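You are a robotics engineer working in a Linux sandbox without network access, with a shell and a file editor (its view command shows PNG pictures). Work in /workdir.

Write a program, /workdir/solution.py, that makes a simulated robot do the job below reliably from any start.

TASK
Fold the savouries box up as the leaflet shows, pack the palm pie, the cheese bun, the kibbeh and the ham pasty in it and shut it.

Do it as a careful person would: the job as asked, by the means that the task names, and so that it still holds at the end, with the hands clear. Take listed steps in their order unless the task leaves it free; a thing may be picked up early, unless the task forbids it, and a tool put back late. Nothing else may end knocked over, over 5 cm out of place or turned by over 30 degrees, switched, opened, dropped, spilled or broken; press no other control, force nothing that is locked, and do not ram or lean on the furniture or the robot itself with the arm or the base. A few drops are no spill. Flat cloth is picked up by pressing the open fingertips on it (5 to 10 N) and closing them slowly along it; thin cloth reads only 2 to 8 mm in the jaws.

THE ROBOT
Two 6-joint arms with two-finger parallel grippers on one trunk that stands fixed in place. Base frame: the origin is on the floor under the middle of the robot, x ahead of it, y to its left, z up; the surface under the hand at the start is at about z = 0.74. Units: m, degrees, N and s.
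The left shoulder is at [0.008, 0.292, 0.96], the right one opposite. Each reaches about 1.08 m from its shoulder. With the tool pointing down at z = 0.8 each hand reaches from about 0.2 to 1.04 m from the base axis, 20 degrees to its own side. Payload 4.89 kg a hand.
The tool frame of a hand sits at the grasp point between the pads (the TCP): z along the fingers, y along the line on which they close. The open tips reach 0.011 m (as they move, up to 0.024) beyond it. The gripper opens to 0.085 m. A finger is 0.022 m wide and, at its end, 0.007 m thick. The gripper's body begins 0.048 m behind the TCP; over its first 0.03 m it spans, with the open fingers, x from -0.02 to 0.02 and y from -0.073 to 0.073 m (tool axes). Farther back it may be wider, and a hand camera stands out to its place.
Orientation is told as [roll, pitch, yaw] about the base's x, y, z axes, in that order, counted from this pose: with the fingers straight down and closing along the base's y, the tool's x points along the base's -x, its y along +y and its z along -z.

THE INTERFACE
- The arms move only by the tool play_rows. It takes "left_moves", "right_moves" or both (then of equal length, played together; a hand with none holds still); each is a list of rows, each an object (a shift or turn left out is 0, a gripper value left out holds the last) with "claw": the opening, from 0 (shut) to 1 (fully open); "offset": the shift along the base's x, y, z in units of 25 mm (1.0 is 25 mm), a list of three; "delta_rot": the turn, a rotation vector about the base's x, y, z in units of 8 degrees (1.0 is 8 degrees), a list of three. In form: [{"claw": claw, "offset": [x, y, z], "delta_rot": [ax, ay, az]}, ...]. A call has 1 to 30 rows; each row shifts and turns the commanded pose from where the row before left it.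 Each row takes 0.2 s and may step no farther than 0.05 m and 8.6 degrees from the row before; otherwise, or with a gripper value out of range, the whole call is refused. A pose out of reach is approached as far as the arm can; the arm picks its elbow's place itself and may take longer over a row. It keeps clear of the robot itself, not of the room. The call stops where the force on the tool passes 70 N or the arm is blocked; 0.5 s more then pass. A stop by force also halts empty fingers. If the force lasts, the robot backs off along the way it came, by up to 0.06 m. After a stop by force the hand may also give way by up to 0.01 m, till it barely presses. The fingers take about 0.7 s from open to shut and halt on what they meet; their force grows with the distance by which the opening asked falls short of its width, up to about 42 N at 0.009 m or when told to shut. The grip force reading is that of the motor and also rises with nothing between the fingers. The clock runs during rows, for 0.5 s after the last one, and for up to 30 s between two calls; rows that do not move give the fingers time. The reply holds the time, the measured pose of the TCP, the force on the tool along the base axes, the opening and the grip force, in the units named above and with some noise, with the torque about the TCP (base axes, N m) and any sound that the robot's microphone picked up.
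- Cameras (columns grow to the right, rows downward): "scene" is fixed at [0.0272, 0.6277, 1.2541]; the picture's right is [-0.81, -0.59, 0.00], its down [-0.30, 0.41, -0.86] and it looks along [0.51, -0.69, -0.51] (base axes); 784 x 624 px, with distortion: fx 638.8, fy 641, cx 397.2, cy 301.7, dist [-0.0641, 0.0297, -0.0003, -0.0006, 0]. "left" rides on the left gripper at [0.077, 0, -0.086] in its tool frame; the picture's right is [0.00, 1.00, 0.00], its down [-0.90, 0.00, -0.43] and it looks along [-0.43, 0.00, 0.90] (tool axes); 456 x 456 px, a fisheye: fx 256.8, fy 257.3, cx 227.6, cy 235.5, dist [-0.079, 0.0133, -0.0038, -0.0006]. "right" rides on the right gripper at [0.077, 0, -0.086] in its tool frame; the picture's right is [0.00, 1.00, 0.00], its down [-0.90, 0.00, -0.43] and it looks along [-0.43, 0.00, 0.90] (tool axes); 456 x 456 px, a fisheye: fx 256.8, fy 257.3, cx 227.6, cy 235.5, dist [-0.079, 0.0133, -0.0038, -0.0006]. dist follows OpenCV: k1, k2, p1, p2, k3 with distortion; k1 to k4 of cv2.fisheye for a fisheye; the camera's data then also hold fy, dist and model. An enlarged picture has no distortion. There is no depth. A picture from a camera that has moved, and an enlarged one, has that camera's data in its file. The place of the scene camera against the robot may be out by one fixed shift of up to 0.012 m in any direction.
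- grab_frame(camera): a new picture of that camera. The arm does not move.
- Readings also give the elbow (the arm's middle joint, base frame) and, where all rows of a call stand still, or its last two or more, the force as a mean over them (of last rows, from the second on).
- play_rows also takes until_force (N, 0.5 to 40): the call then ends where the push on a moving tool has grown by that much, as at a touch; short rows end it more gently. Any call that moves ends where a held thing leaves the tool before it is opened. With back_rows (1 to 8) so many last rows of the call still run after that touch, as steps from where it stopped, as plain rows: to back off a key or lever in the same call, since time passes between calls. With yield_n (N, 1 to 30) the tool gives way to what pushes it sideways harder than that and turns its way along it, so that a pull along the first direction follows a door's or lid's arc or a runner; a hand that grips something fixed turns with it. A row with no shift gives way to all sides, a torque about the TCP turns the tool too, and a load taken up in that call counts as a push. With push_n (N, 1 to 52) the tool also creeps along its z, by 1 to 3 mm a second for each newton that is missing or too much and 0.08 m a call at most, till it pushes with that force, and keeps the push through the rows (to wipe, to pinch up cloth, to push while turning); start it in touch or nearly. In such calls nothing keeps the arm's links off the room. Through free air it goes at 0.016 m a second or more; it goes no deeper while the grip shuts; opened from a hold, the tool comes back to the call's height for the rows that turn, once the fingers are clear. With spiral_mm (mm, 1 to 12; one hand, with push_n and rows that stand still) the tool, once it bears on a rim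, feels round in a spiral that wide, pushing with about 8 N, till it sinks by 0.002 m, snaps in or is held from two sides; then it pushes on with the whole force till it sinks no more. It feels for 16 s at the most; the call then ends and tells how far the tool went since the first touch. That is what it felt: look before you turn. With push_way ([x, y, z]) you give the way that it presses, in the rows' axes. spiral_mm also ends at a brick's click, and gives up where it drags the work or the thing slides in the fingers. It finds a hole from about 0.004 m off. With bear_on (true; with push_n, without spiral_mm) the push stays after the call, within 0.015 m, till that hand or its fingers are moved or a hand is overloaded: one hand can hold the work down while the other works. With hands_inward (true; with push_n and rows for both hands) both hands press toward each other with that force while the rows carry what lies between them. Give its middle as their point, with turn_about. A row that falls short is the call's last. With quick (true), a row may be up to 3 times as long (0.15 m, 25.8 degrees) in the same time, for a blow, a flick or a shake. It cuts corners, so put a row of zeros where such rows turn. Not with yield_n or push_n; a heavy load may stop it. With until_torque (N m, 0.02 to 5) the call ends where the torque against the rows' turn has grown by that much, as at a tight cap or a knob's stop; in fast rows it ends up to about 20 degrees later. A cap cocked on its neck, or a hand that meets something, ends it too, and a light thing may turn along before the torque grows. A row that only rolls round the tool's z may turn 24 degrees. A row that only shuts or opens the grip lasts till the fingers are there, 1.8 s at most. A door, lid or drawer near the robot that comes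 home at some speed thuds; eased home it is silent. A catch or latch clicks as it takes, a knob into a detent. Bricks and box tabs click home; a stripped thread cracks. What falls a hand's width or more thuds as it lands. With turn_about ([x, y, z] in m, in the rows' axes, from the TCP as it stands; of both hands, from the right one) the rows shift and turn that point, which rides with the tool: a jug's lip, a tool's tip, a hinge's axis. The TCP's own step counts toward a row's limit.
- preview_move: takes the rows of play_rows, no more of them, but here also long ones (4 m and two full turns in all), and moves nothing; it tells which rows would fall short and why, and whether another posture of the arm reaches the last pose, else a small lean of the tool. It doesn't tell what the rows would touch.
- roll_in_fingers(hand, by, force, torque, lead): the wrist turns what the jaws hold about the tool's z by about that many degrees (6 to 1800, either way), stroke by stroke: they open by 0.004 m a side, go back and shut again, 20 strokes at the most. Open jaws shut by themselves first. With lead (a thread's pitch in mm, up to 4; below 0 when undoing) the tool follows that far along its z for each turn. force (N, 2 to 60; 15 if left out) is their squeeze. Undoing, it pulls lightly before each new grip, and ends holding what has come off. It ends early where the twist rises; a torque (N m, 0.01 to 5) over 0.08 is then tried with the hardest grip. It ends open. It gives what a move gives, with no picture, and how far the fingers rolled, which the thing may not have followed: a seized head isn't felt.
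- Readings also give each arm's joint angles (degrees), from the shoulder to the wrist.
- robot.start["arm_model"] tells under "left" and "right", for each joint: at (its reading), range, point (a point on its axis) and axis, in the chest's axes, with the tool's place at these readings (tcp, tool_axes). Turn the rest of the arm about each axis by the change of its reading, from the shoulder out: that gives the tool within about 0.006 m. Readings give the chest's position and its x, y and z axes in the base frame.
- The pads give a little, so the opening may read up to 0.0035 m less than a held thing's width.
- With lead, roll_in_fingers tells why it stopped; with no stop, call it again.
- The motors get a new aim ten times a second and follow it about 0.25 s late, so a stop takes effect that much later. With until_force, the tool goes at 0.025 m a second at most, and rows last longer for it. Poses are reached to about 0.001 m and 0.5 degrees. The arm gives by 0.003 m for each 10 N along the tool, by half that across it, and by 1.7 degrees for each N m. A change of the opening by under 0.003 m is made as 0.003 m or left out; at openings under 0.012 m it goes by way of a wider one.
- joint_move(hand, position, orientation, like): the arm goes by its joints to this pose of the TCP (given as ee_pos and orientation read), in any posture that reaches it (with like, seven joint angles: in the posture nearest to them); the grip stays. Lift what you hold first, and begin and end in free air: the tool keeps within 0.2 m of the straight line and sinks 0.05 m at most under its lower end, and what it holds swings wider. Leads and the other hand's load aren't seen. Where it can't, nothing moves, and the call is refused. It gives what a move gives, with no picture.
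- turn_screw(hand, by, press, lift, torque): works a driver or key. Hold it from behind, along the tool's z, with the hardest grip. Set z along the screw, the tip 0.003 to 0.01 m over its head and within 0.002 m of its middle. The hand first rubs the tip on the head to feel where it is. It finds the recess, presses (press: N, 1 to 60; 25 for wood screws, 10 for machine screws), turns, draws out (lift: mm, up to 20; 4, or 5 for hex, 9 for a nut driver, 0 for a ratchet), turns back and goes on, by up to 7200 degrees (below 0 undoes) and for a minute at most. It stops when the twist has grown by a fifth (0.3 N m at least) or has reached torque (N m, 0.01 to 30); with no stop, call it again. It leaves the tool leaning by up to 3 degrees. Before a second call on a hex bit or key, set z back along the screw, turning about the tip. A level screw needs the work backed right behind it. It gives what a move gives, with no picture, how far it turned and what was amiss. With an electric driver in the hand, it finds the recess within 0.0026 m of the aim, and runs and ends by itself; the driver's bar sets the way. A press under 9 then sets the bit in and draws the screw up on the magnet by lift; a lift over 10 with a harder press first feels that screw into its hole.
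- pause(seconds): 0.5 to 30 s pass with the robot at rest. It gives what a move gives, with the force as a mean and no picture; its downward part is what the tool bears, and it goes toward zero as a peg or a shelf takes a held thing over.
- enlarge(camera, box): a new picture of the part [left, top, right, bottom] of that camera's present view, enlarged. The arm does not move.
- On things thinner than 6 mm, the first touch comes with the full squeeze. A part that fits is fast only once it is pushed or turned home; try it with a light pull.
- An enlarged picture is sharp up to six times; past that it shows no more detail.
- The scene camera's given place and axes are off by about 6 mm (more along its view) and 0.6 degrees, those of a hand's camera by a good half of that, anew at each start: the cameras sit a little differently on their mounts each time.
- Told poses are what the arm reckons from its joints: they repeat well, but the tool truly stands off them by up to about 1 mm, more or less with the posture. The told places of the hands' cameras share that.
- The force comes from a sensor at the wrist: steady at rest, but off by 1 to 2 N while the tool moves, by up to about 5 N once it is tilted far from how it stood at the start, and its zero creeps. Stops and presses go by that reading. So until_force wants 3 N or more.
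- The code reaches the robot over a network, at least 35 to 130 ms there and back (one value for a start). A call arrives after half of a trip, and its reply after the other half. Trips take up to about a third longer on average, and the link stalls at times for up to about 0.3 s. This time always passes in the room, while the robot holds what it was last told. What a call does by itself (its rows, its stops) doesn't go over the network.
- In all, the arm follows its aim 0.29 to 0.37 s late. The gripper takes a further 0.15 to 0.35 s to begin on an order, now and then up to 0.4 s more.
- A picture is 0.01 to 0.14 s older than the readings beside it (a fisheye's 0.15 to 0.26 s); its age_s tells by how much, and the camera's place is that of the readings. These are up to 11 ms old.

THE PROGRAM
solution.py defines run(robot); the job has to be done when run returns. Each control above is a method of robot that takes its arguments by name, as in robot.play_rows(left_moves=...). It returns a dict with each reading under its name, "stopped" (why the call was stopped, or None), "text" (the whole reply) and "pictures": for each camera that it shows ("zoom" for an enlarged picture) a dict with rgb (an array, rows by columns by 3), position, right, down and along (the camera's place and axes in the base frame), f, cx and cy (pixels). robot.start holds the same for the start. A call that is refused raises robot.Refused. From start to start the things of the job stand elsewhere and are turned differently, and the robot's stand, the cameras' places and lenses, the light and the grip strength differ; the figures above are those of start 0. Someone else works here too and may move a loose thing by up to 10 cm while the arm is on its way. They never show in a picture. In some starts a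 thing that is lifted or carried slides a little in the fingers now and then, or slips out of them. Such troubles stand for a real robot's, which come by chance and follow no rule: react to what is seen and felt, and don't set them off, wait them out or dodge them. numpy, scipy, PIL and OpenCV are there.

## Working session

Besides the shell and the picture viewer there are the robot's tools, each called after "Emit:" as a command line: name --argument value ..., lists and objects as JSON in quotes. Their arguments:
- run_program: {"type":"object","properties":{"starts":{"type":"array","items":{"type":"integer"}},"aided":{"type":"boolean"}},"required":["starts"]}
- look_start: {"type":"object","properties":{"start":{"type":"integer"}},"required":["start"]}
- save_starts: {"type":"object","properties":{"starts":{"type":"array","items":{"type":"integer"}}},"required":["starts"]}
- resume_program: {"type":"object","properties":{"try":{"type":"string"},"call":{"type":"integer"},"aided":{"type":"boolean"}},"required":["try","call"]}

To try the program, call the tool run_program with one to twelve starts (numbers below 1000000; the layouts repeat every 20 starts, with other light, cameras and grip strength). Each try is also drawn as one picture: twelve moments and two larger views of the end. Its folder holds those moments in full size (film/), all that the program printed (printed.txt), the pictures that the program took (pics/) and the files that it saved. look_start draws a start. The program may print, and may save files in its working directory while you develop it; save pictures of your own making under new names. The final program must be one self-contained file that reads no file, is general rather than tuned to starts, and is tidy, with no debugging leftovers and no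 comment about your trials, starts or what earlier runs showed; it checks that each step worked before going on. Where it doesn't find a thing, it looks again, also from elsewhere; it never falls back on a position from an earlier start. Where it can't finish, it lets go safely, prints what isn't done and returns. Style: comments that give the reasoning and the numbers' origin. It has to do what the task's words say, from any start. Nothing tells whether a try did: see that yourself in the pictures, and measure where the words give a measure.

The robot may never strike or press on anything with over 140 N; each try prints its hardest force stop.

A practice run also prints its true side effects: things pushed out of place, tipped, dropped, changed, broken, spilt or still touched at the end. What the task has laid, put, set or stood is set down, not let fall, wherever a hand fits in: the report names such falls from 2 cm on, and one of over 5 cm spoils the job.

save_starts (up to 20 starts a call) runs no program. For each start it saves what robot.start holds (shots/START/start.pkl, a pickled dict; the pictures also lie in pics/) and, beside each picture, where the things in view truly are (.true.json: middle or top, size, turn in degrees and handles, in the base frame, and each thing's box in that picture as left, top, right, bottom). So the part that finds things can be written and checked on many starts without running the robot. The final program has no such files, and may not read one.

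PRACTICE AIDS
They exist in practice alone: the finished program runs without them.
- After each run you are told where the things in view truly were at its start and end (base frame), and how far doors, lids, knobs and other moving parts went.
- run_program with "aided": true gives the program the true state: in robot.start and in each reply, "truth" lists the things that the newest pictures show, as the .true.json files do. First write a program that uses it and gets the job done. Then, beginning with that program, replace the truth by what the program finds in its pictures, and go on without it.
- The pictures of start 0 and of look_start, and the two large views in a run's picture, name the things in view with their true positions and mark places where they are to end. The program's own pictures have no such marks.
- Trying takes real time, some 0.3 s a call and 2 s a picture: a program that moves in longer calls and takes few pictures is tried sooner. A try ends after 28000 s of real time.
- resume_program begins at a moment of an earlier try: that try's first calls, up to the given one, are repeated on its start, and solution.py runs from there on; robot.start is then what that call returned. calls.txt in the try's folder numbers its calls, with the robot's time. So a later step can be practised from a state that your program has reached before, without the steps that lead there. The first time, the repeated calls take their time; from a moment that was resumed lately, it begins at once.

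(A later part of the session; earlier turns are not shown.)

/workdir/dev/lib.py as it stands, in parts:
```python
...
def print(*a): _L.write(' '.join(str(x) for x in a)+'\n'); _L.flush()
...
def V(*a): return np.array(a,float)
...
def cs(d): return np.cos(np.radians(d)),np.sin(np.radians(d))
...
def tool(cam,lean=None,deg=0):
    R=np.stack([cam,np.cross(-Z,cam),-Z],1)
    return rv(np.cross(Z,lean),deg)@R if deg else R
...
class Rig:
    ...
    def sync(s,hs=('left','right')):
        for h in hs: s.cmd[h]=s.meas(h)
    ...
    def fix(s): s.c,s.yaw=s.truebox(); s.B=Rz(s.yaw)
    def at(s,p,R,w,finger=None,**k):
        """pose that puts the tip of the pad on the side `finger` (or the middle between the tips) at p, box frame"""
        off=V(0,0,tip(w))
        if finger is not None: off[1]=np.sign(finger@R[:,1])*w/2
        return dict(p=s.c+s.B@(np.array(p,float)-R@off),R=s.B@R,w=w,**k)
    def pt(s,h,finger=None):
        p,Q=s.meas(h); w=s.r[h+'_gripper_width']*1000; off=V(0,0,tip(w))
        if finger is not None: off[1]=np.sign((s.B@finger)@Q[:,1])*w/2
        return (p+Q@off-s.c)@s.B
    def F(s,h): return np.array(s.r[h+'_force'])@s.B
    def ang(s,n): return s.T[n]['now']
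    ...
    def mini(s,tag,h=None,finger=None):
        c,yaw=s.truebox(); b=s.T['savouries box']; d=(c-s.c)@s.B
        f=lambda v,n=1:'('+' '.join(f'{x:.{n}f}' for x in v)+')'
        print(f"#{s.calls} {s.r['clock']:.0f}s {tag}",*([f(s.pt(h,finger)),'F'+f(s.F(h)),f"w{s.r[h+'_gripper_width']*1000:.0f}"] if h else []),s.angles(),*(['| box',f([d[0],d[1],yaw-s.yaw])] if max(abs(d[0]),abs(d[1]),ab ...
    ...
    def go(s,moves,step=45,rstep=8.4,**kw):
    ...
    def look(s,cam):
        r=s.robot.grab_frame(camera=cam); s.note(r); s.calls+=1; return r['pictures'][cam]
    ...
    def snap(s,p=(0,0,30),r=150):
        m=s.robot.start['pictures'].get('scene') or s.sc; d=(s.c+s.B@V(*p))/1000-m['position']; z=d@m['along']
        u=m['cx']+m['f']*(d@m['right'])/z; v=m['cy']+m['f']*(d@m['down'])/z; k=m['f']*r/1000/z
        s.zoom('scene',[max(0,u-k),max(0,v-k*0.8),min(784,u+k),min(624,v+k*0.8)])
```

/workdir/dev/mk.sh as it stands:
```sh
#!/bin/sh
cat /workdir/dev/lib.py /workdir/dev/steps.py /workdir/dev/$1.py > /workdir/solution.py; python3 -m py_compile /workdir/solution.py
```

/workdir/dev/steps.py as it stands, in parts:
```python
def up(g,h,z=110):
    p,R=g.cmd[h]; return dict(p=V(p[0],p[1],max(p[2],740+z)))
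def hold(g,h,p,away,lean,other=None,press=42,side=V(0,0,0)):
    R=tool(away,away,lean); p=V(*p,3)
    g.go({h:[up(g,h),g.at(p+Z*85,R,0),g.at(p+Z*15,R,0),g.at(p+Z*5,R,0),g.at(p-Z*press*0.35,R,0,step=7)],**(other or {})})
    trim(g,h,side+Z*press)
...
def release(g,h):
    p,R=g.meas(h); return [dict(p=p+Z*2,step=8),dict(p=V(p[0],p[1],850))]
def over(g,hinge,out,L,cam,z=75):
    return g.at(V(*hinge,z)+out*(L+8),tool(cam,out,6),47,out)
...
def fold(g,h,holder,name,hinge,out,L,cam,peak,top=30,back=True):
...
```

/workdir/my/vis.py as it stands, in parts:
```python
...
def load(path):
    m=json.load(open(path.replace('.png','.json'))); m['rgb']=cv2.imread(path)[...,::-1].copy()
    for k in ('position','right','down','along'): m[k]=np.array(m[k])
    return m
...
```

```bash
cd /workdir; cat > dev/e13.py <<'E'
def run(robot):
    g=Rig(robot); g.sc=g.look('scene'); g.fix(); F,B='right','left'
    g.mini('start',F)
    g.go({F:[dict(d=-Z*6,n=4),{},{}]}); g.mini('slide',F); print(g.r[F+'_finger_force'])
    if g.ang('wall top')<85:
        g.go({F:[dict(d=-Z*6,n=4),{},{}]}); g.mini('slide',F); print(g.r[F+'_finger_force'])
    if g.ang('wall top')<85:
        g.go({B:[dict(d=Z*20,step=8),dict(d=Z*80)]}); g.sync([B]); g.mini('unbraced',F)
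        R=tool(-X,-X,30)
        g.go({B:[g.at((-110,40,140),R,0),g.at((-90,-77,120),R,0),g.at((-55,-77,68),R,0),g.at((-55,-77,56,),R,0,step=4),{}]}); g.mini('p1',B)
        g.go({B:[g.at((-55,-77,50,),R,0,step=3),{}]}); g.mini('p2',B)
        g.go({F:[dict(w=11,n=4),{},{}]}); g.mini('loose',F)
        g.go({B:[g.at((-55,-77,44,),R,0,step=3),{}]}); g.mini('p3',B)
        g.go({B:[g.at((-55,-77,70,),R,0,step=10),g.at((-110,-40,140),R,0)]}); g.mini('off',B)
    g.go({F:[dict(w=30,n=3),dict(w=70,n=3),dict(d=Z*90,step=20)]}); g.mini('open',F)
    g.go({F:[g.at((0,-200,130),tool(X),47)]})
    g.snap(); g.look('scene'); g.mini('end')
E
dev/mk.sh e13
```

```text
(no output)
```

Emit:
resume_program --try "030_start13" --call 57 --aided true

```text
start 13: the program ran to its end; ended at 188 s after 13 calls; force stops 0; side effects: none; picture: runs/031_start13/film.png
truly, at the start (base frame, m): savouries box middle [0.572, 0.192, 0.741], turned -9.0 degrees; palm pie middle [0.542, -0.215, 0.758], turned -3.0 degrees; savouries box inside top [0.572, 0.193, 0.743], turned -9.0 degrees; cheese bun middle [0.625, -0.219, 0.758], turned -3.0 degrees; kibbeh middle [0.546, -0.131, 0.758], turned 77.0 degrees; ham pasty middle [0.629, -0.135, 0.755], turned 97.0 degrees; savouries box front wall middle [0.555, 0.085, 0.741], turned to -0.0 degrees (shut 90.0, open 0.0); savouries box wall top middle [0.55, 0.055, 0.741], turned to -0.0 degrees (shut 90.0, open 0.0); savouries box left side middle [0.465, 0.209, 0.741], turned to -0.0 degrees (shut 90.0, open 0.0); savouries box left front ear middle [0.448, 0.102, 0.741], turned to -0.0 degrees (shut 90.0, open 0.0); savouries box inner wall middle [0.546, 0.026, 0.741], turned to -0.0 degrees (shut 90.0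, open 0.0); savouries box right side middle [0.679, 0.174, 0.741], turned to -0.0 degrees (shut 90.0, open 0.0); savouries box right front ear middle [0.662, 0.068, 0.741], turned to -0.0 degrees (shut 90.0, open 0.0); savouries box back wall middle [0.589, 0.298, 0.741], turned to -0.0 degrees (shut 90.0, open 0.0); savouries box left back ear middle [0.482, 0.315, 0.741], turned to 0.0 degrees (shut 90.0, open 0.0); small baking tray middle [0.586, -0.175, 0.744], turned -3.0 degrees
truly, at the end (base frame, m): savouries box middle [0.57, 0.191, 0.742], turned -9.0 degrees; palm pie middle [0.542, -0.215, 0.758], turned -3.0 degrees; savouries box inside top [0.57, 0.192, 0.743], turned -9.0 degrees; cheese bun middle [0.625, -0.219, 0.758], turned -3.0 degrees; kibbeh middle [0.546, -0.131, 0.758], turned 77.0 degrees; ham pasty middle [0.629, -0.135, 0.755], turned 97.0 degrees; savouries box left side middle [0.49, 0.204, 0.768], turned to 91.2 degrees (shut 90.0, open 0.0); savouries box left front ear middle [0.506, 0.122, 0.767], turned to 89.6 degrees (shut 90.0, open 0.0); savouries box wall top middle [0.557, 0.113, 0.794], turned to 95.0 degrees (shut 90.0, open 0.0); savouries box front wall middle [0.557, 0.11, 0.768], turned to 89.5 degrees (shut 90.0, open 0.0); savouries box inner wall middle [0.558, 0.116, 0.768], turned to 85.5 degrees (shut 90.0, open 0.0); savouries box right front ear middle [0.608, 0.105, 0.768], turned to 89.6 degrees (shut 90.0, open 0.0); savouries box left back ear middle [0.532, 0.276, 0.768], turned to 90.1 degrees (shut 90.0, open 0.0); small baking tray middle [0.586, -0.175, 0.744], turned -3.0 degrees; savouries box right side middle [0.65, 0.177, 0.768], turned to 90.7 degrees (shut 90.0, open 0.0); savouries box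 right back ear middle [0.634, 0.259, 0.768], turned to 90.9 degrees (shut 90.0, open 0.0)
truly, parts that move: savouries box front wall turns from 90 (shut) to 0 (open) degrees: -0 at the start, -0 to 90.5 on the way, 89.5 at the end; savouries box wall top turns from 90 (shut) to 0 (open) degrees: -0 at the start, -0 to 95 on the way, 95 at the end; savouries box left side turns from 90 (shut) to 0 (open) degrees: -0 at the start, -0 to 92 on the way, 91.2 at the end; savouries box left front ear turns from 90 (shut) to 0 (open) degrees: -0 at the start, -0 to 90.4 on the way, 89.6 at the end; savouries box inner wall turns from 90 (shut) to 0 (open) degrees: -0 at the start, -0 to 115.9 on the way, 85.5 at the end; savouries box right side turns from 90 (shut) to 0 (open) degrees: -0 at the start, -0 to 92 on the way, 90.7 at the end; savouries box right front ear turns from 90 (shut) to 0 (open) degrees: -0 at the start, -0 to 90.1 on the way, 89.6 at the end; savouries box back wall turns from 90 (shut) to 0 (open) degrees: -0 at the start, -0.3 to 0.1 on the way, -0.2 at the end
```

```bash
cd /workdir; d=$(ls -d runs/*|tail -1); echo $d; cat $d/log.txt
```

```text
runs/031_start13
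#1 162s start (0.3 -78.0 26.3) F(-0.7 -0.2 0.3) w9 FW=90 IW=116 LBE=90 LFE=90 LS=92 RBE=91 RFE=90 RS=91 WT=64 
#2 164s slide (0.5 -78.1 25.9) F(-1.8 -2.3 10.9) w9  
24.4
#3 166s slide (0.5 -78.0 25.9) F(-4.4 -5.2 23.3) w9  
24.7
#4 169s unbraced (0.5 -78.0 25.9) F(-4.1 -5.3 23.9) w9  
   ! hands 7 mm apart in row 19/21
#5 174s p1 (-55.4 -77.0 63.3) F(-4.0 3.5 21.4) w0 IW=114 WT=66 
   ! hands 8 mm apart in row 0/3
   ! heard: click, click
#6 175s p2 (-55.2 -76.9 61.9) F(-4.8 4.1 32.1) w0 IW=100 WT=81 
#7 178s loose (0.7 -78.3 23.6) F(-1.1 0.4 0.7) w11 IW=91 WT=89 
   ! hands 8 mm apart in row 1/3
#8 179s p3 (-54.7 -77.3 60.8) F(-6.6 3.9 43.7) w0 IW=86 WT=95 
   ! hands 7 mm apart in row 0/6
#9 182s off (-109.9 -40.6 139.6) F(0.7 0.4 0.5) w0  
#10 186s open (0.3 -78.3 113.0) F(-0.7 -0.2 -0.3) w70  
#13 188s end  
```

```bash
cd /workdir
ls runs/031_start13/pics | tail -5; tail -3 runs/031_start13/calls.txt; cat my/sheet.py; cat my/vis.py
```

```text
085_scene.png
098_zoom.json
098_zoom.png
099_scene.json
099_scene.png
68 187.6 s play_rows
69 187.7 s enlarge
70 187.8 s grab_frame
import sys,glob,cv2,numpy as np
sys.path.insert(0,'/workdir/my'); from vis import last
d=sys.argv[2] if len(sys.argv)>2 else last(); pat=sys.argv[1] if len(sys.argv)>1 else 'zoom'
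F=sorted(glob.glob(f'{d}/pics/*{pat}*.png')); n=len(F); c=2 if n<=4 else 3; W=1200//c
ims=[cv2.imread(f) for f in F]; H=int(W*ims[0].shape[0]/ims[0].shape[1])
ims=[cv2.putText(cv2.resize(i,(W,H),interpolation=cv2.INTER_AREA),f.split('/')[-1][:-4],(4,16),0,0.5,(0,255,255),1) for i,f in zip(ims,F)]
while len(ims)%c: ims.append(ims[0]*0)
cv2.imwrite('/workdir/my/sheet.png',np.vstack([np.hstack(ims[i:i+c]) for i in range(0,len(ims),c)]))
import json,numpy as np,cv2,glob,os
def load(path):
    m=json.load(open(path.replace('.png','.json'))); m['rgb']=cv2.imread(path)[...,::-1].copy()
    for k in ('position','right','down','along'): m[k]=np.array(m[k])
    return m
def project(m,P):
    d=P-m['position']; x,y,z=d@m['right'],d@m['down'],d@m['along']
    k=m.get('dist'); fy=m.get('fy',m['f'])
    if m.get('model')=='fisheye':
        r=np.hypot(x,y)+1e-12; t=np.arctan2(r,z); t2=t*t
        s=t*(1+t2*(k[0]+t2*(k[1]+t2*(k[2]+t2*k[3]))))/r; u,v=x*s,y*s
    else:
        u,v=x/z,y/z
        if k is not None:
            r2=u*u+v*v; g=1+r2*(k[0]+r2*(k[1]+r2*k[4]))
            u,v=u*g+2*k[2]*u*v+k[3]*(r2+2*u*u),v*g+k[2]*(r2+2*v*v)+2*k[3]*u*v
    return np.stack([m['f']*u+m['cx'],fy*v+m['cy']],-1)
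def rect(m,c,yaw,xr,yr,res=0.0005,z=0.743):
    a=np.radians(yaw); X,Y=np.meshgrid(np.arange(xr[0],xr[1],res),np.arange(yr[1],yr[0],-res))
    P=np.stack([c[0]+X*np.cos(a)-Y*np.sin(a),c[1]+X*np.sin(a)+Y*np.cos(a),X*0+z],-1)
    uv=project(m,P).astype(np.float32)
    return cv2.remap(m['rgb'],uv[...,0],uv[...,1],cv2.INTER_CUBIC)
def last(): return sorted(glob.glob('/workdir/runs/*'),key=lambda p:int(os.path.basename(p).split('_')[0]))[-1]
```

View /workdir/my/rect.png

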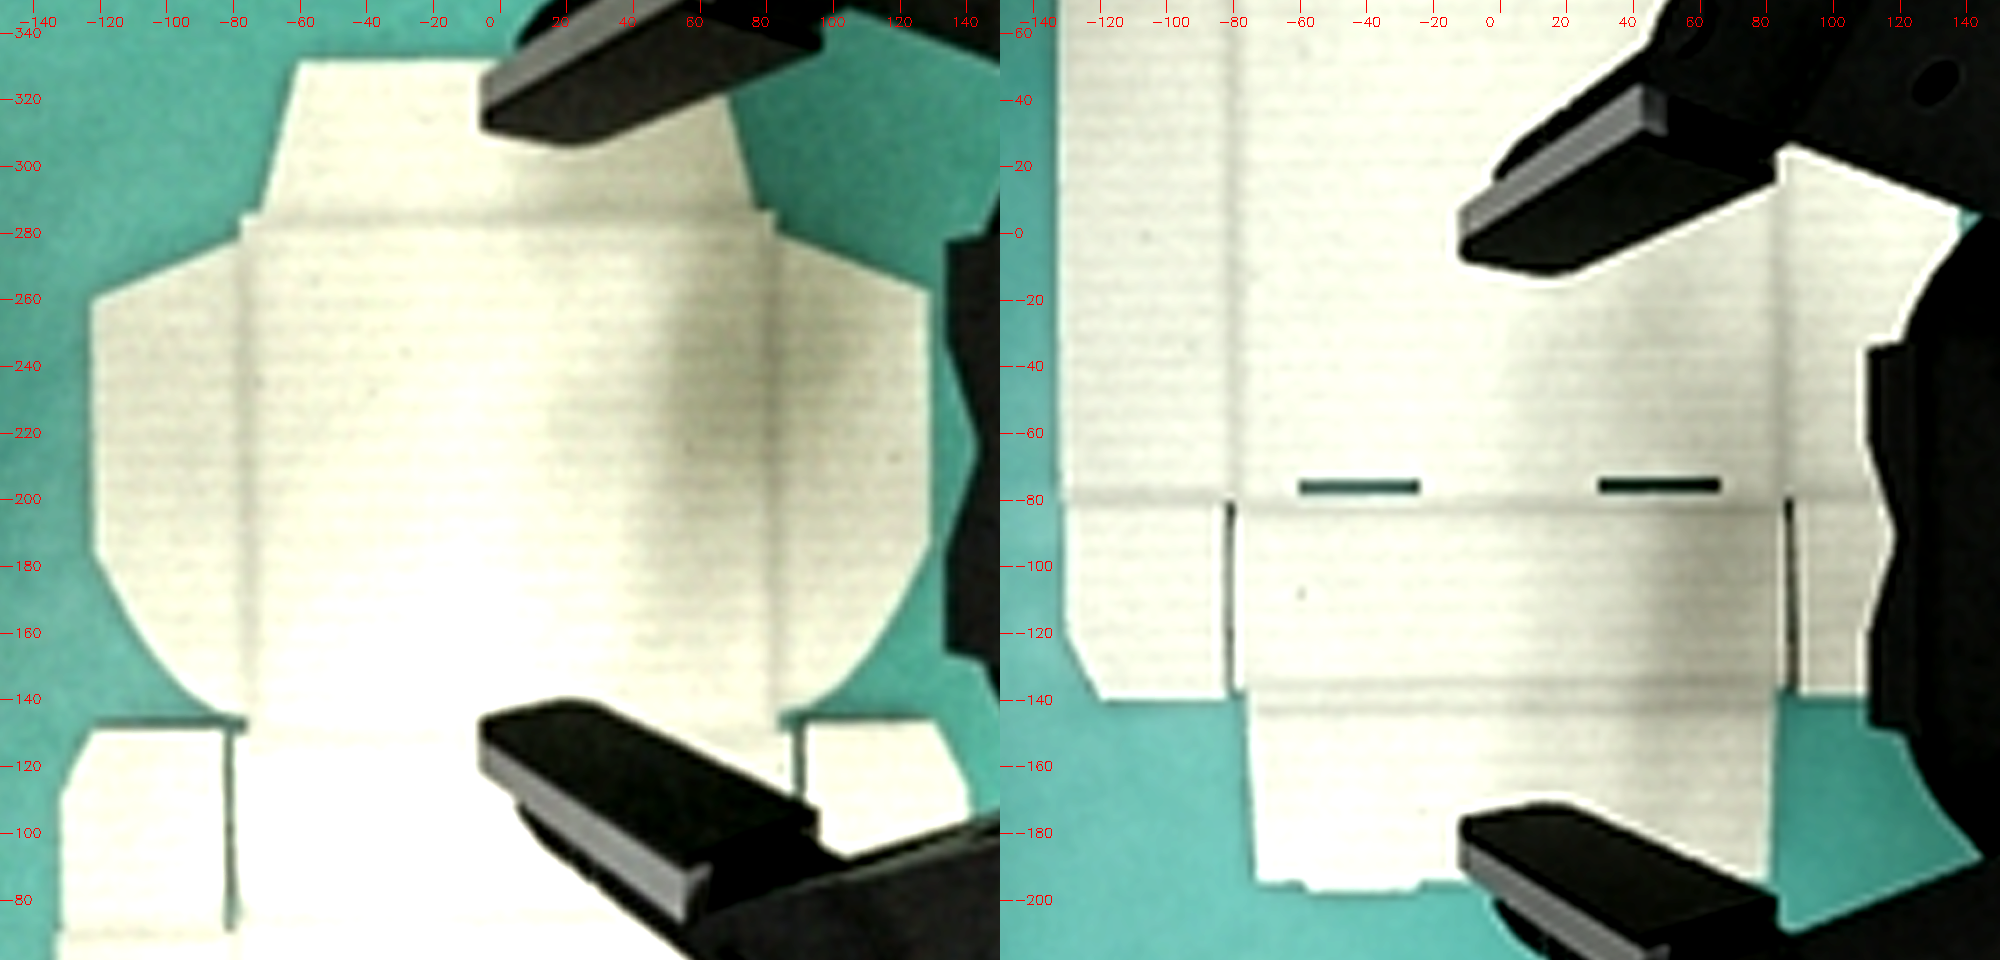

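```bash
cd /workdir; cat > dev/e14.py <<'E'
def run(robot):
    g=Rig(robot); g.sc=g.look('scene'); g.fix(); F,B='right','left'
    g.go({B:[g.at((-60,120,150),tool(Y),47),over(g,(-77,240),-X,48,Y)]})
    hold(g,F,(0,165),-Y,22); g.mini('hold',F); g.look('scene'); g.fix()
    fold(g,B,F,'LW',(-77,240),-X,48,Y,165); g.look('scene'); g.fix(); g.mini('')
    fold(g,B,F,'RW',(77,240),X,48,Y,165); g.look('scene'); g.fix(); g.mini('')
    g.go({B:[up(g,B),over(g,(0,288),Y,45,X,110)]})
    fold(g,B,F,'FL',(0,288),Y,45,X,178); g.look('scene'); g.fix(); g.mini('')
    g.snap((0,150,30),200); g.look('scene'); g.mini('end')
E
dev/mk.sh e14
```

```text
(no output)
```

Emit:
resume_program --try "031_start13" --call 70 --aided true

```text
start 13: the program crashed; ended at 231 s after 16 calls; force stops 0; side effects: pp box lid is still touched; picture: runs/032_start13/film.png
truly, at the start (base frame, m): savouries box middle [0.572, 0.192, 0.741], turned -9.0 degrees; palm pie middle [0.542, -0.215, 0.758], turned -3.0 degrees; savouries box inside top [0.572, 0.193, 0.743], turned -9.0 degrees; cheese bun middle [0.625, -0.219, 0.758], turned -3.0 degrees; kibbeh middle [0.546, -0.131, 0.758], turned 77.0 degrees; ham pasty middle [0.629, -0.135, 0.755], turned 97.0 degrees; savouries box front wall middle [0.555, 0.085, 0.741], turned to -0.0 degrees (shut 90.0, open 0.0); savouries box wall top middle [0.55, 0.055, 0.741], turned to -0.0 degrees (shut 90.0, open 0.0); savouries box left side middle [0.465, 0.209, 0.741], turned to -0.0 degrees (shut 90.0, open 0.0); savouries box left front ear middle [0.448, 0.102, 0.741], turned to -0.0 degrees (shut 90.0, open 0.0); savouries box inner wall middle [0.546, 0.026, 0.741], turned to -0.0 degrees (shut 90.0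, open 0.0); savouries box right side middle [0.679, 0.174, 0.741], turned to -0.0 degrees (shut 90.0, open 0.0); savouries box right front ear middle [0.662, 0.068, 0.741], turned to -0.0 degrees (shut 90.0, open 0.0); savouries box back wall middle [0.589, 0.298, 0.741], turned to -0.0 degrees (shut 90.0, open 0.0); savouries box left back ear middle [0.482, 0.315, 0.741], turned to 0.0 degrees (shut 90.0, open 0.0); small baking tray middle [0.586, -0.175, 0.744], turned -3.0 degrees
truly, at the end (base frame, m): savouries box middle [0.57, 0.191, 0.742], turned -9.0 degrees; palm pie middle [0.542, -0.215, 0.758], turned -3.0 degrees; savouries box inside top [0.571, 0.192, 0.743], turned -9.0 degrees; kibbeh middle [0.546, -0.131, 0.758], turned 77.0 degrees; savouries box back wall middle [0.588, 0.298, 0.741], turned to -0.1 degrees (shut 90.0, open 0.0); savouries box lid middle [0.604, 0.399, 0.741], turned to 0.1 degrees (shut 90.0, open 0.0); savouries box left back ear middle [0.532, 0.276, 0.767], turned to 90.1 degrees (shut 90.0, open 0.0); savouries box right back ear middle [0.634, 0.259, 0.768], turned to 90.9 degrees (shut 90.0, open 0.0); savouries box left lid wing middle [0.526, 0.415, 0.762], turned to 83.9 degrees (shut 90.0, open 0.0); savouries box right lid wing middle [0.682, 0.39, 0.762], turned to 84.5 degrees (shut 90.0, open 0.0); savouries box lid flap middle [0.62, 0.496, 0.741], turned to 0.0 degrees (shut 90.0, open 0.0); savouries box left side middle [0.491, 0.204, 0.768], turned to 91.2 degrees (shut 90.0, open 0.0); savouries box right side middle [0.651, 0.178, 0.768], turned to 90.7 degrees (shut 90.0, open 0.0); savouries box inner wall middle [0.559, 0.117, 0.768], turned to 85.9 degrees (shut 90.0, open 0.0); savouries box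 wall top middle [0.558, 0.113, 0.794], turned to 93.4 degrees (shut 90.0, open 0.0); savouries box front wall middle [0.558, 0.11, 0.768], turned to 89.5 degrees (shut 90.0, open 0.0)
truly, parts that move: savouries box front wall turns from 90 (shut) to 0 (open) degrees: -0 at the start, -0 to 90.4 on the way, 89.5 at the end; savouries box wall top turns from 90 (shut) to 0 (open) degrees: -0 at the start, -0 to 95 on the way, 93.4 at the end; savouries box left side turns from 90 (shut) to 0 (open) degrees: -0 at the start, -0 to 91.7 on the way, 91.2 at the end; savouries box left front ear turns from 90 (shut) to 0 (open) degrees: -0 at the start, -0 to -0 on the way, -0 at the end; savouries box inner wall turns from 90 (shut) to 0 (open) degrees: -0 at the start, -0 to 115.9 on the way, 85.9 at the end; savouries box right side turns from 90 (shut) to 0 (open) degrees: -0 at the start, -0 to 91.2 on the way, 90.7 at the end; savouries box right front ear turns from 90 (shut) to 0 (open) degrees: -0 at the start, -0 to 89.6 on the way, 89.6 at the end; savouries box back wall turns from 90 (shut) to 0 (open) degrees: -0 at the start, -0.3 to 0.1 on the way, -0.1 at the end
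Traceback (most recent call last):
  File "solution.py", line 237, in run
    g.go({B:[up(g,B),over(g,(0,288),Y,45,X,110)]})
    ~~~~^^^^^^^^^^^^^^^^^^^^^^^^^^^^^^^^^^^^^^^^^^
  File "solution.py", line 118, in go
    if 'out of reach' in s.r['text']: raise RuntimeError('reach')
                                      ^^^^^^^^^^^^^^^^^^^^^^^^^^^
RuntimeError: reach
```

```bash
cd /workdir; d=$(ls -d runs/*|tail -1); echo $d; cat $d/log.txt
```

```text
runs/032_start13
#4 197s hold (-0.2 165.1 6.6) F(-2.3 0.5 37.1) w0 IW=86 LBE=90 LS=91 RBE=91 RS=91 
#6 200s LW edge (-120.9 240.1 0.8) F(-10.3 2.2 4.9) w48 WT=93 
     hold F [ 2.7  0.1 36.3]
#7 204s LW lifted (-112.9 240.3 24.1) F(-12.1 2.7 2.1) w48 LLW=32 
#8 210s LW peak (-37.0 239.0 13.9) F(-1.1 -1.1 3.1) w47 LLW=164 
   ! hands 14 mm apart in row 0/7
#9 213s LW rest LLW=84 
#10 213s  FW=90 
#11 216s RW edge (121.2 239.6 1.1) F(9.0 0.7 2.8) w48  
     hold F [-5.  -3.6 37.8]
#12 220s RW lifted (112.9 240.7 25.0) F(10.9 2.4 1.3) w48 RLW=32 
#13 226s RW peak (37.1 240.0 13.5) F(2.9 -0.9 1.9) w47 RLW=165 
   ! hands 13 mm apart in row 0/7
#14 228s RW rest RLW=84 
#15 228s   
   ! left hand out of reach, approached as far as the arm can: row 9 (row 9: joint 6 at its end (1 is at the shoulder); short by 0.011 m and 9.0 degrees)
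```

```bash
cd /workdir; python3 - <<'E'
import pickle,numpy as np
np.set_printoptions(precision=3,suppress=True)
s=pickle.load(open('shots/13/start.pkl','rb'))
m=s['arm_model']
print(type(m),m.keys())
for h in ('left','right'):
    print(h)
    for k,v in m[h].items():
        if isinstance(v,list) and isinstance(v[0],dict):
            for j in v: print('  ',j)
        else: print(k,v)
print([ (k,s[k]) for k in s if 'joint' in k or 'chest' in k or 'ee_pos' in k or 'orient' in k])
E
tail -3 runs/032_start13/calls.txt; grep -n "joint" runs/032_start13/printed.txt | tail -3
```

```text
<class 'dict'> dict_keys(['left', 'right'])
left
at [15.63, 10.29, 0.0, 102.65, 112.97, 90.02, 15.59]
range [[-170.0, 170.0], [-95.0, 112.0], [0.0, 0.0], [2.0, 164.0], [-66.0, 273.0], [-170.0, 170.0], [-175.0, 175.0]]
point [[0.06, 0.42, 0.0], [0.0228, 0.2871, 0.0], [0.0228, 0.2871, 0.0], [0.1312, 0.3928, 0.4182], [0.4789, 0.2956, 0.2654], [0.4447, 0.1733, 0.2654], [0.541, 0.1463, 0.1655]]
axis [[0.0, 0.0, -1.0], [0.2694, 0.963, 0.0], [0.0, 0.0, 0.0], [0.2694, 0.963, 0.0], [-0.2694, -0.963, 0.0], [0.963, -0.2694, 0.0006], [-0.0007, -0.0002, 1.0]]
slides [False, False, False, False, False, False, False]
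tcp [0.5411, 0.1464, 0.0234]
tool_axes [[-1.0, 0.0007, -0.0007], [0.0007, 1.0, 0.0002], [0.0007, 0.0002, -1.0]]
right
at [5.73, 5.45, 0.0, 99.81, 105.28, 90.03, 5.73]
range [[-170.0, 170.0], [-95.0, 112.0], [0.0, 0.0], [2.0, 164.0], [-66.0, 273.0], [-170.0, 170.0], [-175.0, 175.0]]
point [[0.06, -0.42, 0.0], [0.0462, -0.2827, 0.0], [0.0462, -0.2827, 0.0], [0.0995, -0.409, 0.4231], [0.4758, -0.3712, 0.3199], [0.4631, -0.2449, 0.3199], [0.5626, -0.2349, 0.2199]]
axis [[0.0, 0.0, 1.0], [-0.0998, 0.995, 0.0], [0.0, 0.0, 0.0], [-0.0998, 0.995, 0.0], [0.0998, -0.995, 0.0], [-0.995, -0.0998, -0.0002], [0.0003, -0.0005, -1.0]]
slides [False, False, False, False, False, False, False]
tcp [0.5627, -0.235, 0.0778]
tool_axes [[-1.0, 0.0, -0.0003], [0.0, 1.0, -0.0005], [0.0003, -0.0005, -1.0]]
[('left_ee_pos', [0.5413, 0.1461, 0.9833]), ('left_orientation', [0.0, 0.0, 0.0]), ('left_joint angles', [15.6, 10.3, 0.0, 102.7, 113.0, 90.0, 15.6]), ('right_ee_pos', [0.5627, -0.2352, 1.0378]), ('right_orientation', [0.0, 0.0, 0.0]), ('right_joint angles', [5.7, 5.5, 0.0, 99.8, 105.3, 90.0, 5.7]), ('chest position', [-0.0, 0.0001, 0.9599]), ('chest axes', [[1.0, 0.0, 0.0], [0.0, 1.0, 0.0], [0.0, 0.0, 1.0]])]
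84 228.1 s play_rows
85 228.2 s grab_frame
86 230.8 s play_rows
```

```bash
cd /workdir; cat >> dev/steps.py <<'E'
def lid_raise(g,h,cam,top=92):
    out=Y; R=tool(cam,out,6); H=V(0,81.6,0); W=66; L=207.9
    A=lambda r,z,**k:g.at(H+out*r+Z*z,R,W,out,**k)
    g.go({h:[up(g,h),A(L+10,75),A(L+10,12),A(L+10,4),A(L+8,-0.5,n=2),A(L-4,-0.5,step=5)]}); g.mini('lid edge',h,out)
    p=g.pt(h,out); N=g.F(h)@out; r0=(p-H)@out; sq=(r0-(L-4))*8/max(N,4); z0=p[2]
    def P(a):
        c,s=cs(a); q=sq*np.interp(a,[15,40],[1,0]); return A(r0-L+(L-q)*c+1.5*s,z0+(L-q)*s-np.interp(a,[0,10,30,90],[0,0,3,12]))
    g.go({h:[P(a) for a in np.arange(1,20,1.5)]}); g.mini('lid a',h,out)
    g.go({h:[P(a) for a in np.arange(22,50,3)]}); g.mini('lid b',h,out)
    g.go({h:[P(a) for a in np.arange(52,top+0.1,5)]+[{}]}); g.mini('lid c',h,out)
    g.go({h:[P(a) for a in np.arange(85,24,-6)]+[dict(d=Y*20),dict(d=Z*90)]}); g.mini('lid rest',h,out)
E
cat > dev/e15.py <<'E'
def run(robot):
    g=Rig(robot); g.sc=g.look('scene'); g.fix(); F,B='right','left'
    g.go({B:[up(g,B),over(g,(0,288),Y,45,-X,110)]})
    fold(g,B,F,'FL',(0,288),Y,45,-X,180); g.look('scene'); g.fix(); g.mini('')
    g.go({F:release(g,F)}); g.sync([F])
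    hold(g,F,(0,0),-Y,15,press=35); g.mini('hold',F); g.look('scene'); g.fix()
    lid_raise(g,B,-X)
    g.snap((0,120,80),220); g.look('scene'); g.mini('end')
E
dev/mk.sh e15
```

```text
(no output)
```

Emit:
resume_program --try "032_start13" --call 85 --aided true

```text
start 13: the program ran to its end; ended at 268 s after 18 calls; force stops 0; side effects: pp box is still touched; picture: runs/033_start13/film.png
truly, at the start (base frame, m): savouries box middle [0.572, 0.192, 0.741], turned -9.0 degrees; palm pie middle [0.542, -0.215, 0.758], turned -3.0 degrees; savouries box inside top [0.572, 0.193, 0.743], turned -9.0 degrees; cheese bun middle [0.625, -0.219, 0.758], turned -3.0 degrees; kibbeh middle [0.546, -0.131, 0.758], turned 77.0 degrees; ham pasty middle [0.629, -0.135, 0.755], turned 97.0 degrees; savouries box front wall middle [0.555, 0.085, 0.741], turned to -0.0 degrees (shut 90.0, open 0.0); savouries box wall top middle [0.55, 0.055, 0.741], turned to -0.0 degrees (shut 90.0, open 0.0); savouries box left side middle [0.465, 0.209, 0.741], turned to -0.0 degrees (shut 90.0, open 0.0); savouries box left front ear middle [0.448, 0.102, 0.741], turned to -0.0 degrees (shut 90.0, open 0.0); savouries box inner wall middle [0.546, 0.026, 0.741], turned to -0.0 degrees (shut 90.0, open 0.0); savouries box right side middle [0.679, 0.174, 0.741], turned to -0.0 degrees (shut 90.0, open 0.0); savouries box right front ear middle [0.662, 0.068, 0.741], turned to -0.0 degrees (shut 90.0, open 0.0); savouries box back wall middle [0.589, 0.298, 0.741], turned to -0.0 degrees (shut 90.0, open 0.0); savouries box left back ear middle [0.482, 0.315, 0.741], turned to 0.0 degrees (shut 90.0, open 0.0); small baking tray middle [0.586,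 -0.175, 0.744], turned -3.0 degrees
truly, at the end (base frame, m): savouries box middle [0.57, 0.19, 0.741], turned -9.0 degrees; palm pie middle [0.542, -0.215, 0.758], turned -3.0 degrees; savouries box inside top [0.57, 0.191, 0.743], turned -9.0 degrees; cheese bun middle [0.625, -0.219, 0.758], turned -3.0 degrees; kibbeh middle [0.546, -0.131, 0.758], turned 77.0 degrees; ham pasty middle [0.629, -0.135, 0.755], turned 97.0 degrees; savouries box inner wall middle [0.558, 0.116, 0.768], turned to 85.9 degrees (shut 90.0, open 0.0); savouries box front wall middle [0.557, 0.109, 0.768], turned to 89.5 degrees (shut 90.0, open 0.0); savouries box wall top middle [0.558, 0.112, 0.794], turned to 93.3 degrees (shut 90.0, open 0.0); savouries box right side middle [0.65, 0.177, 0.768], turned to 90.7 degrees (shut 90.0, open 0.0); savouries box left side middle [0.49, 0.202, 0.768], turned to 91.2 degrees (shut 90.0, open 0.0); savouries box right front ear middle [0.609, 0.104, 0.768], turned to 89.6 degrees (shut 90.0, open 0.0); savouries box lid flap middle [0.611, 0.443, 0.846], turned to 90.1 degrees (shut 90.0, open 0.0); savouries box right back ear middle [0.634, 0.258, 0.768], turned to 90.9 degrees (shut 90.0, open 0.0); savouries box left back ear middle [0.532, 0.275, 0.767], turned to 90.1 degrees (shut 90.0, open 0.0); savouries box back wall middle [0.587, 0.296, 0.747], turned to 12.7 degrees (shut 90.0, open 0.0)
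truly, parts that move: savouries box front wall turns from 90 (shut) to 0 (open) degrees: -0 at the start, -0 to 89.5 on the way, 89.5 at the end; savouries box wall top turns from 90 (shut) to 0 (open) degrees: -0 at the start, -0 to 95 on the way, 93.3 at the end; savouries box left side turns from 90 (shut) to 0 (open) degrees: -0 at the start, -0 to 91.2 on the way, 91.2 at the end; savouries box left front ear turns from 90 (shut) to 0 (open) degrees: -0 at the start, -0 to -0 on the way, -0 at the end; savouries box inner wall turns from 90 (shut) to 0 (open) degrees: -0 at the start, -0 to 85.9 on the way, 85.9 at the end; savouries box right side turns from 90 (shut) to 0 (open) degrees: -0 at the start, -0 to 90.7 on the way, 90.7 at the end; savouries box right front ear turns from 90 (shut) to 0 (open) degrees: -0 at the start, -0 to 89.6 on the way, 89.6 at the end; savouries box back wall turns from 90 (shut) to 0 (open) degrees: -0 at the start, -0.2 to 56.9 on the way, 12.7 at the end
```

```bash
cd /workdir; d=$(ls -d runs/*|tail -1); echo $d; cat $d/log.txt; tail -1 $d/calls.txt; python3 my/sheet.py
```

```text
runs/033_start13
#3 234s FL edge (0.1 332.2 1.2) F(-0.3 17.8 0.2) w49 IW=86 LBE=90 LLW=84 LS=91 RBE=91 RLW=84 RS=91 
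     hold F [-4.8 -7.5 38.8]
#4 238s FL lifted (0.1 324.0 25.5) F(1.4 11.2 3.3) w48 LF=34 
   ! hands 3 mm apart in row 26/29
#5 244s FL peak (-0.1 252.6 7.6) F(-1.7 3.3 12.1) w48 LF=172 
   ! hands 3 mm apart in row 0/7
#6 247s FL rest LF=90 
#7 247s   
#10 252s hold (1.2 -0.3 5.0) F(-0.8 0.6 31.4) w0 FW=90 WT=93 
#12 255s lid edge (0.2 289.0 1.3) F(0.9 7.8 2.2) w67  
#13 258s lid a (0.2 276.3 66.6) F(0.6 4.7 0.0) w66 lid=12 
#14 261s lid b (0.0 218.4 152.9) F(0.3 2.9 0.9) w66 lid=19 
   ! hands 10 mm apart in row 8/10
#15 264s lid c (-0.4 74.9 196.8) F(-0.5 1.2 0.3) w66 BW=57 lid=46 
#16 268s lid rest (-0.2 287.4 176.3) F(0.4 0.2 -0.5) w66 BW=13 lid=16 
#18 268s end RFE=90 
103 267.8 s grab_frame
```

```bash
cd /workdir; cat > dev/e16.py <<'E'
def run(robot):
    g=Rig(robot); g.sc=g.look('scene'); g.fix(); F,B='right','left'
    g.go({F:release(g,F)}); g.sync([F])
    R=tool(X,-Y,25)
    g.go({F:[g.at((0,-84,110),R,0),g.at((0,-84,62),R,0),g.at((0,-84,51),R,0,step=4),{}]}); g.mini('hold',F)
    def T(y,z,lean=0,**k): return g.at((0,y+11,z),tool(Y,Y,lean),40,**k)
    g.go({B:[T(310,170),T(300,62),T(270,66,step=10)]+[T(81.6+203*cs(a)[0],203*cs(a)[1]-22) for a in range(30,91,6)]}); g.look('scene'); g.mini('A',B)
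    g.go({B:[T(81,150,10,step=10),T(83,100,15,step=10),T(85,45,15,step=10),{}]}); g.mini('B',B)
    g.go({B:[T(79,45,15,step=2),{}]}); g.mini('C',B); g.snap((0,50,80),200)
    def L(t,s,dy=0,dz=0,**k):
        c,n=cs(t); return T(81.6-s*n+1.5*c+dy,54.7+s*c+1.5*n+dz,0,**k)
    g.go({B:[T(85,60,15),L(10,60,step=15),L(20,100,step=15),L(30,110,step=15),L(40,110),L(50,110),L(60,110),{}]}); g.look('scene'); g.mini('60',B)
    for t in (66,72,77,82):
        g.go({B:[L(t,110,n=3),{}]}); g.mini(t,B)
    g.snap((0,0,60),140)
    g.go({F:[dict(d=V(0,-10,30),step=10),dict(d=V(0,-60,30))]}); g.mini('F off',B)
    for t,dz in ((86,0),(90,0),(90,-4)):
        g.go({B:[L(t,110,0,dz,n=3),{}]}); g.mini(t,B)
    g.snap((0,0,60),140)
    g.go({B:[dict(d=Z*30,step=5),dict(d=Z*90)]}); g.snap((0,0,60),140); g.look('scene'); g.mini('end',B)
E
dev/mk.sh e16
```

```text
(no output)
```

Emit:
resume_program --try "033_start13" --call 103 --aided true

```text
start 13: the program ran to its end; ended at 307 s after 23 calls; force stops 0; side effects: pp box lid is still touched; picture: runs/034_start13/film.png
truly, at the start (base frame, m): savouries box middle [0.572, 0.192, 0.741], turned -9.0 degrees; palm pie middle [0.542, -0.215, 0.758], turned -3.0 degrees; savouries box inside top [0.572, 0.193, 0.743], turned -9.0 degrees; cheese bun middle [0.625, -0.219, 0.758], turned -3.0 degrees; kibbeh middle [0.546, -0.131, 0.758], turned 77.0 degrees; ham pasty middle [0.629, -0.135, 0.755], turned 97.0 degrees; savouries box front wall middle [0.555, 0.085, 0.741], turned to -0.0 degrees (shut 90.0, open 0.0); savouries box wall top middle [0.55, 0.055, 0.741], turned to -0.0 degrees (shut 90.0, open 0.0); savouries box left side middle [0.465, 0.209, 0.741], turned to -0.0 degrees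 (shut 90.0, open 0.0); savouries box left front ear middle [0.448, 0.102, 0.741], turned to -0.0 degrees (shut 90.0, open 0.0); savouries box inner wall middle [0.546, 0.026, 0.741], turned to -0.0 degrees (shut 90.0, open 0.0); savouries box right side middle [0.679, 0.174, 0.741], turned to -0.0 degrees (shut 90.0, open 0.0); savouries box right front ear middle [0.662, 0.068, 0.741], turned to -0.0 degrees (shut 90.0, open 0.0); savouries box back wall middle [0.589, 0.298, 0.741], turned to -0.0 degrees (shut 90.0, open 0.0); savouries box left back ear middle [0.482, 0.315, 0.741], turned to 0.0 degrees (shut 90.0, open 0.0); small baking tray middle [0.586, -0.175, 0.744], turned -3.0 degrees
truly, at the end (base frame, m): savouries box middle [0.546, 0.007, 0.741], turned -8.0 degrees; palm pie middle [0.542, -0.215, 0.758], turned -3.0 degrees; savouries box inside top [0.546, 0.009, 0.743], turned -8.0 degrees; kibbeh middle [0.546, -0.131, 0.758], turned 77.0 degrees; ham pasty middle [0.629, -0.135, 0.755], turned 97.0 degrees; savouries box lid flap middle [0.563, 0.136, 0.925], turned to 91.0 degrees (shut 90.0, open 0.0); savouries box lid middle [0.564, 0.145, 0.847], turned to 45.8 degrees (shut 90.0, open 0.0); savouries box right lid wing middle [0.64, 0.115, 0.854], turned to 84.4 degrees (shut 90.0, open 0.0); savouries box left lid wing middle [0.483, 0.136, 0.854], turned to 83.8 degrees (shut 90.0, open 0.0); savouries box wall top middle [0.536, -0.071, 0.794], turned to 92.9 degrees (shut 90.0, open 0.0); savouries box left back ear middle [0.505, 0.091, 0.767], turned to 89.8 degrees (shut 90.0, open 0.0); savouries box left side middle [0.466, 0.018, 0.768], turned to 91.2 degrees (shut 90.0, open 0.0); savouries box right back ear middle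 [0.608, 0.077, 0.768], turned to 90.7 degrees (shut 90.0, open 0.0); savouries box right side middle [0.627, -0.004, 0.768], turned to 90.6 degrees (shut 90.0, open 0.0); savouries box inner wall middle [0.536, -0.067, 0.768], turned to 86.3 degrees (shut 90.0, open 0.0); savouries box back wall middle [0.56, 0.11, 0.756], turned to 34.2 degrees (shut 90.0, open 0.0)
truly, parts that move: savouries box front wall turns from 90 (shut) to 0 (open) degrees: -0 at the start, -0 to 90.5 on the way, 89.5 at the end; savouries box wall top turns from 90 (shut) to 0 (open) degrees: -0 at the start, -0 to 93.4 on the way, 92.9 at the end; savouries box left side turns from 90 (shut) to 0 (open) degrees: -0 at the start, -0 to 91.2 on the way, 91.2 at the end; savouries box left front ear turns from 90 (shut) to 0 (open) degrees: -0 at the start, -0 to -0 on the way, -0 at the end; savouries box inner wall turns from 90 (shut) to 0 (open) degrees: -0 at the start, -0 to 86.3 on the way, 86.3 at the end; savouries box right side turns from 90 (shut) to 0 (open) degrees: -0 at the start, -0 to 90.7 on the way, 90.6 at the end; savouries box right front ear turns from 90 (shut) to 0 (open) degrees: -0 at the start, -0 to 90 on the way, 90 at the end; savouries box back wall turns from 90 (shut) to 0 (open) degrees: -0 at the start, -0.1 to 90.5 on the way, 34.2 at the end
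```

```bash
cd /workdir; d=$(ls -d runs/*|tail -1); echo $d; cat $d/log.txt; tail -1 $d/calls.txt; ls $d/pics | grep zoom.png; python3 my/sheet.py
```

```text
runs/034_start13
#3 274s hold (0.4 -84.0 53.9) F(-1.3 -1.2 6.6) w0 BW=13 FW=90 IW=86 LBE=90 LLW=84 LS=91 lid=16 LF=90 RBE=91 RFE=90 RLW=84 RS=91 WT=93 
#5 281s A (0.6 92.4 181.1) F(0.0 0.6 0.1) w40 BW=62 lid=38 | box (-0.8 -1.5 -0.2) 
#6 285s B (1.3 96.8 51.0) F(-2.1 3.7 17.5) w41 BW=84 lid=22 | box (-0.6 -1.5 0.0) 
#7 287s C (1.3 91.0 51.5) F(-1.6 5.8 16.5) w40 BW=90 | box (-0.6 -1.5 0.0) 
#10 291s 60 (1.0 -3.7 110.7) F(-0.1 0.4 0.4) w40 BW=55 lid=25 | box (2.3 -161.6 -0.0) 
#11 292s 66 (1.4 -8.7 100.6) F(0.2 0.4 0.3) w40 BW=57 | box (2.3 -161.8 -0.0) 
#12 294s 72 (1.4 -12.8 90.2) F(-0.6 0.6 2.6) w40 BW=52 lid=33 LF=101 | box (2.4 -162.0 -0.2) 
#13 295s 77 (1.6 -15.7 82.2) F(-0.2 1.2 3.6) w40 BW=43 lid=45 LF=114 | box (2.4 -162.0 -0.2) 
#14 297s 82 (1.5 -17.3 73.0) F(1.0 1.0 4.1) w40 BW=31 lid=60 | box (2.4 -162.0 -0.2) 
   ! hands 2 mm apart in row 1/6
#16 299s F off (1.3 -17.8 71.8) F(-0.6 0.9 2.9) w40 BW=27 lid=57 LF=106 | box (4.7 -184.1 1.2) 
#17 301s 86 (1.2 -18.4 65.1) F(0.1 0.7 3.8) w40 BW=21 lid=65 LF=112 | box (4.7 -184.1 1.2) 
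#18 302s 90 (1.4 -18.1 56.9) F(-0.3 1.0 3.5) w40 BW=11 lid=75 | box (4.7 -184.1 1.2) 
#19 304s 90 (1.3 -18.2 53.2) F(-0.2 0.9 3.4) w40 BW=7 lid=79 | box (4.7 -184.1 1.2) 
#23 306s end (1.1 -18.8 172.2) F(-0.3 0.1 -0.7) w40 BW=34 lid=46 LF=91 | box (4.7 -184.1 1.2) 
126 306.5 s grab_frame
151_zoom.png
158_zoom.png
163_zoom.png
166_zoom.png
```

View /workdir/my/sheet.png

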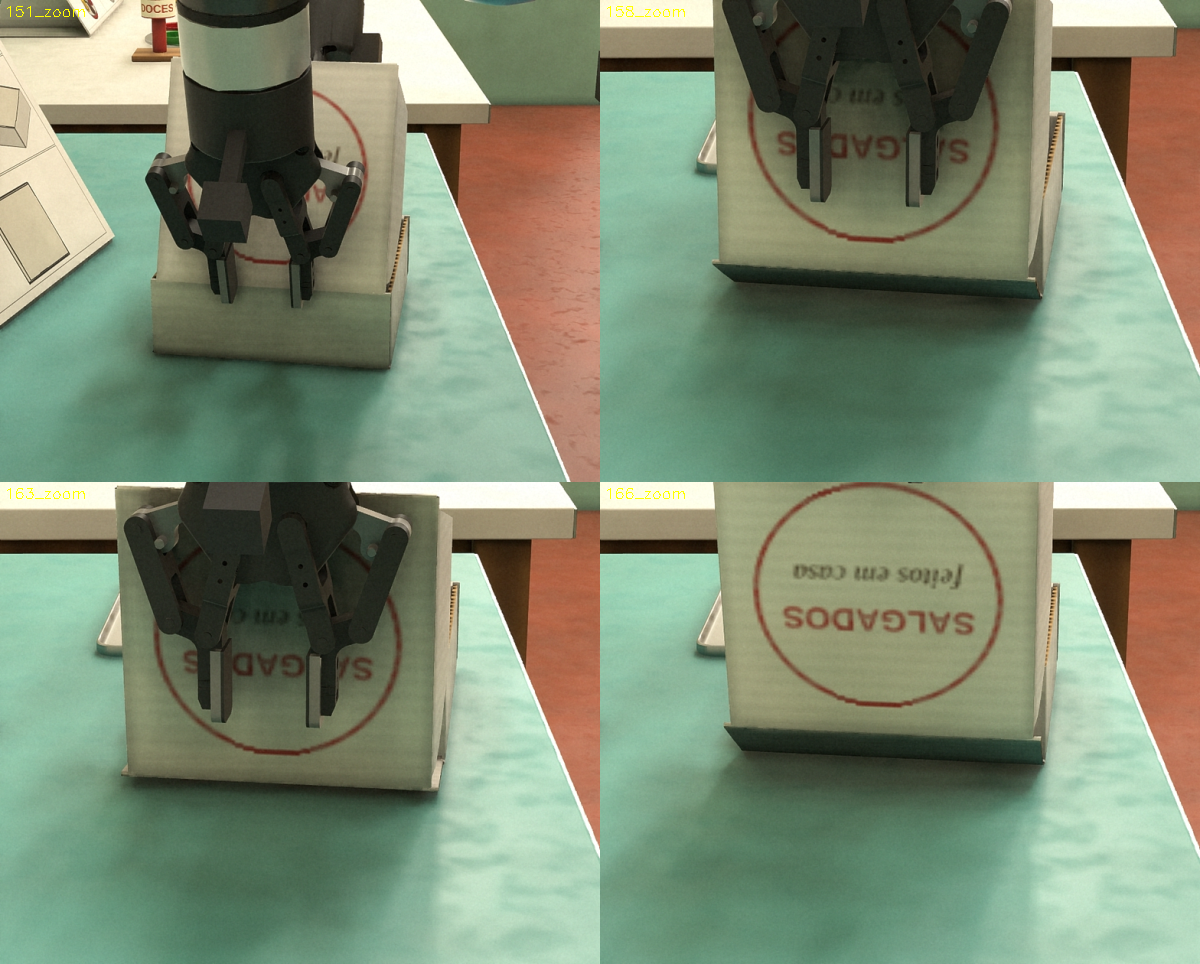

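```bash
cd /workdir
cat >> dev/steps.py <<'E'
def shut(g,F,B):
    R=tool(-Y,-Y,12); y0=-81
    g.go({F:[g.at((0,y0-5,110),R,70),g.at((0,y0,64),R,70),g.at((0,y0,49),R,70,step=4),{}]}); g.mini('hold',F)
    def S(t,dy=0,zr=40,ex=0,**k):
        c,s=cs(t); lam=90-t+np.degrees(np.arcsin((1.5*(1-c)+(54.7-zr)*s)/85))-ex
        return g.at((0,83.1+dy,zr),tool(-X,Y,lam),85,Y,**k)
    g.go({B:[S(48,150,100),S(48,120),S(48,60,step=12),S(48,30,step=8),{}]}); g.look('scene'); g.mini('s0',B,Y)
    g.go({B:[S(48,1,step=6),{}]}); g.mini('s1',B,Y)
    for t in (58,66,72,78):
        g.go({B:[S(t,1,n=4),{}]}); g.mini(t,B,Y); print('    F',g.F(F).round(1))
    g.snap((0,0,60),140)
    g.go({F:[dict(d=V(0,0,8),step=4),dict(d=V(0,-16,0),step=8),dict(d=V(0,0,-12),step=8)]}); g.mini('F off',F)
    for t,ex in ((84,0),(90,0),(90,4)):
        g.go({B:[S(t,0,ex=ex,n=4),{}]}); g.mini(t,B,Y)
    g.go({F:[dict(d=V(0,0,30),step=15),g.at((0,-58,70),R,70),g.at((0,-58,50),R,70,step=4),{}]}); g.mini('F press',F)
    g.go({B:[dict(d=V(0,10,5),step=5),dict(d=V(0,60,90))]}); g.mini('B off',F)
    g.go({F:[dict(d=Z*12,step=4),dict(d=V(0,-60,90))]}); g.mini('F off',F)
    g.robot.pause(seconds=5)
E
cat > dev/e17.py <<'E'
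def run(robot):
    g=Rig(robot); g.sc=g.look('scene'); g.fix(); F,B='right','left'
    g.go({B:[dict(d=Y*10,step=5),dict(d=V(0,80,30),step=10),dict(d=V(0,60,60))]}); g.sync([B])
    g.go({F:release(g,F)}); g.sync([F]); g.look('scene'); g.fix(); g.mini('free')
    shut(g,F,B)
    g.snap((0,0,60),140); g.look('scene'); g.mini('end',B)
E
dev/mk.sh e17
```

```text
(no output)
```

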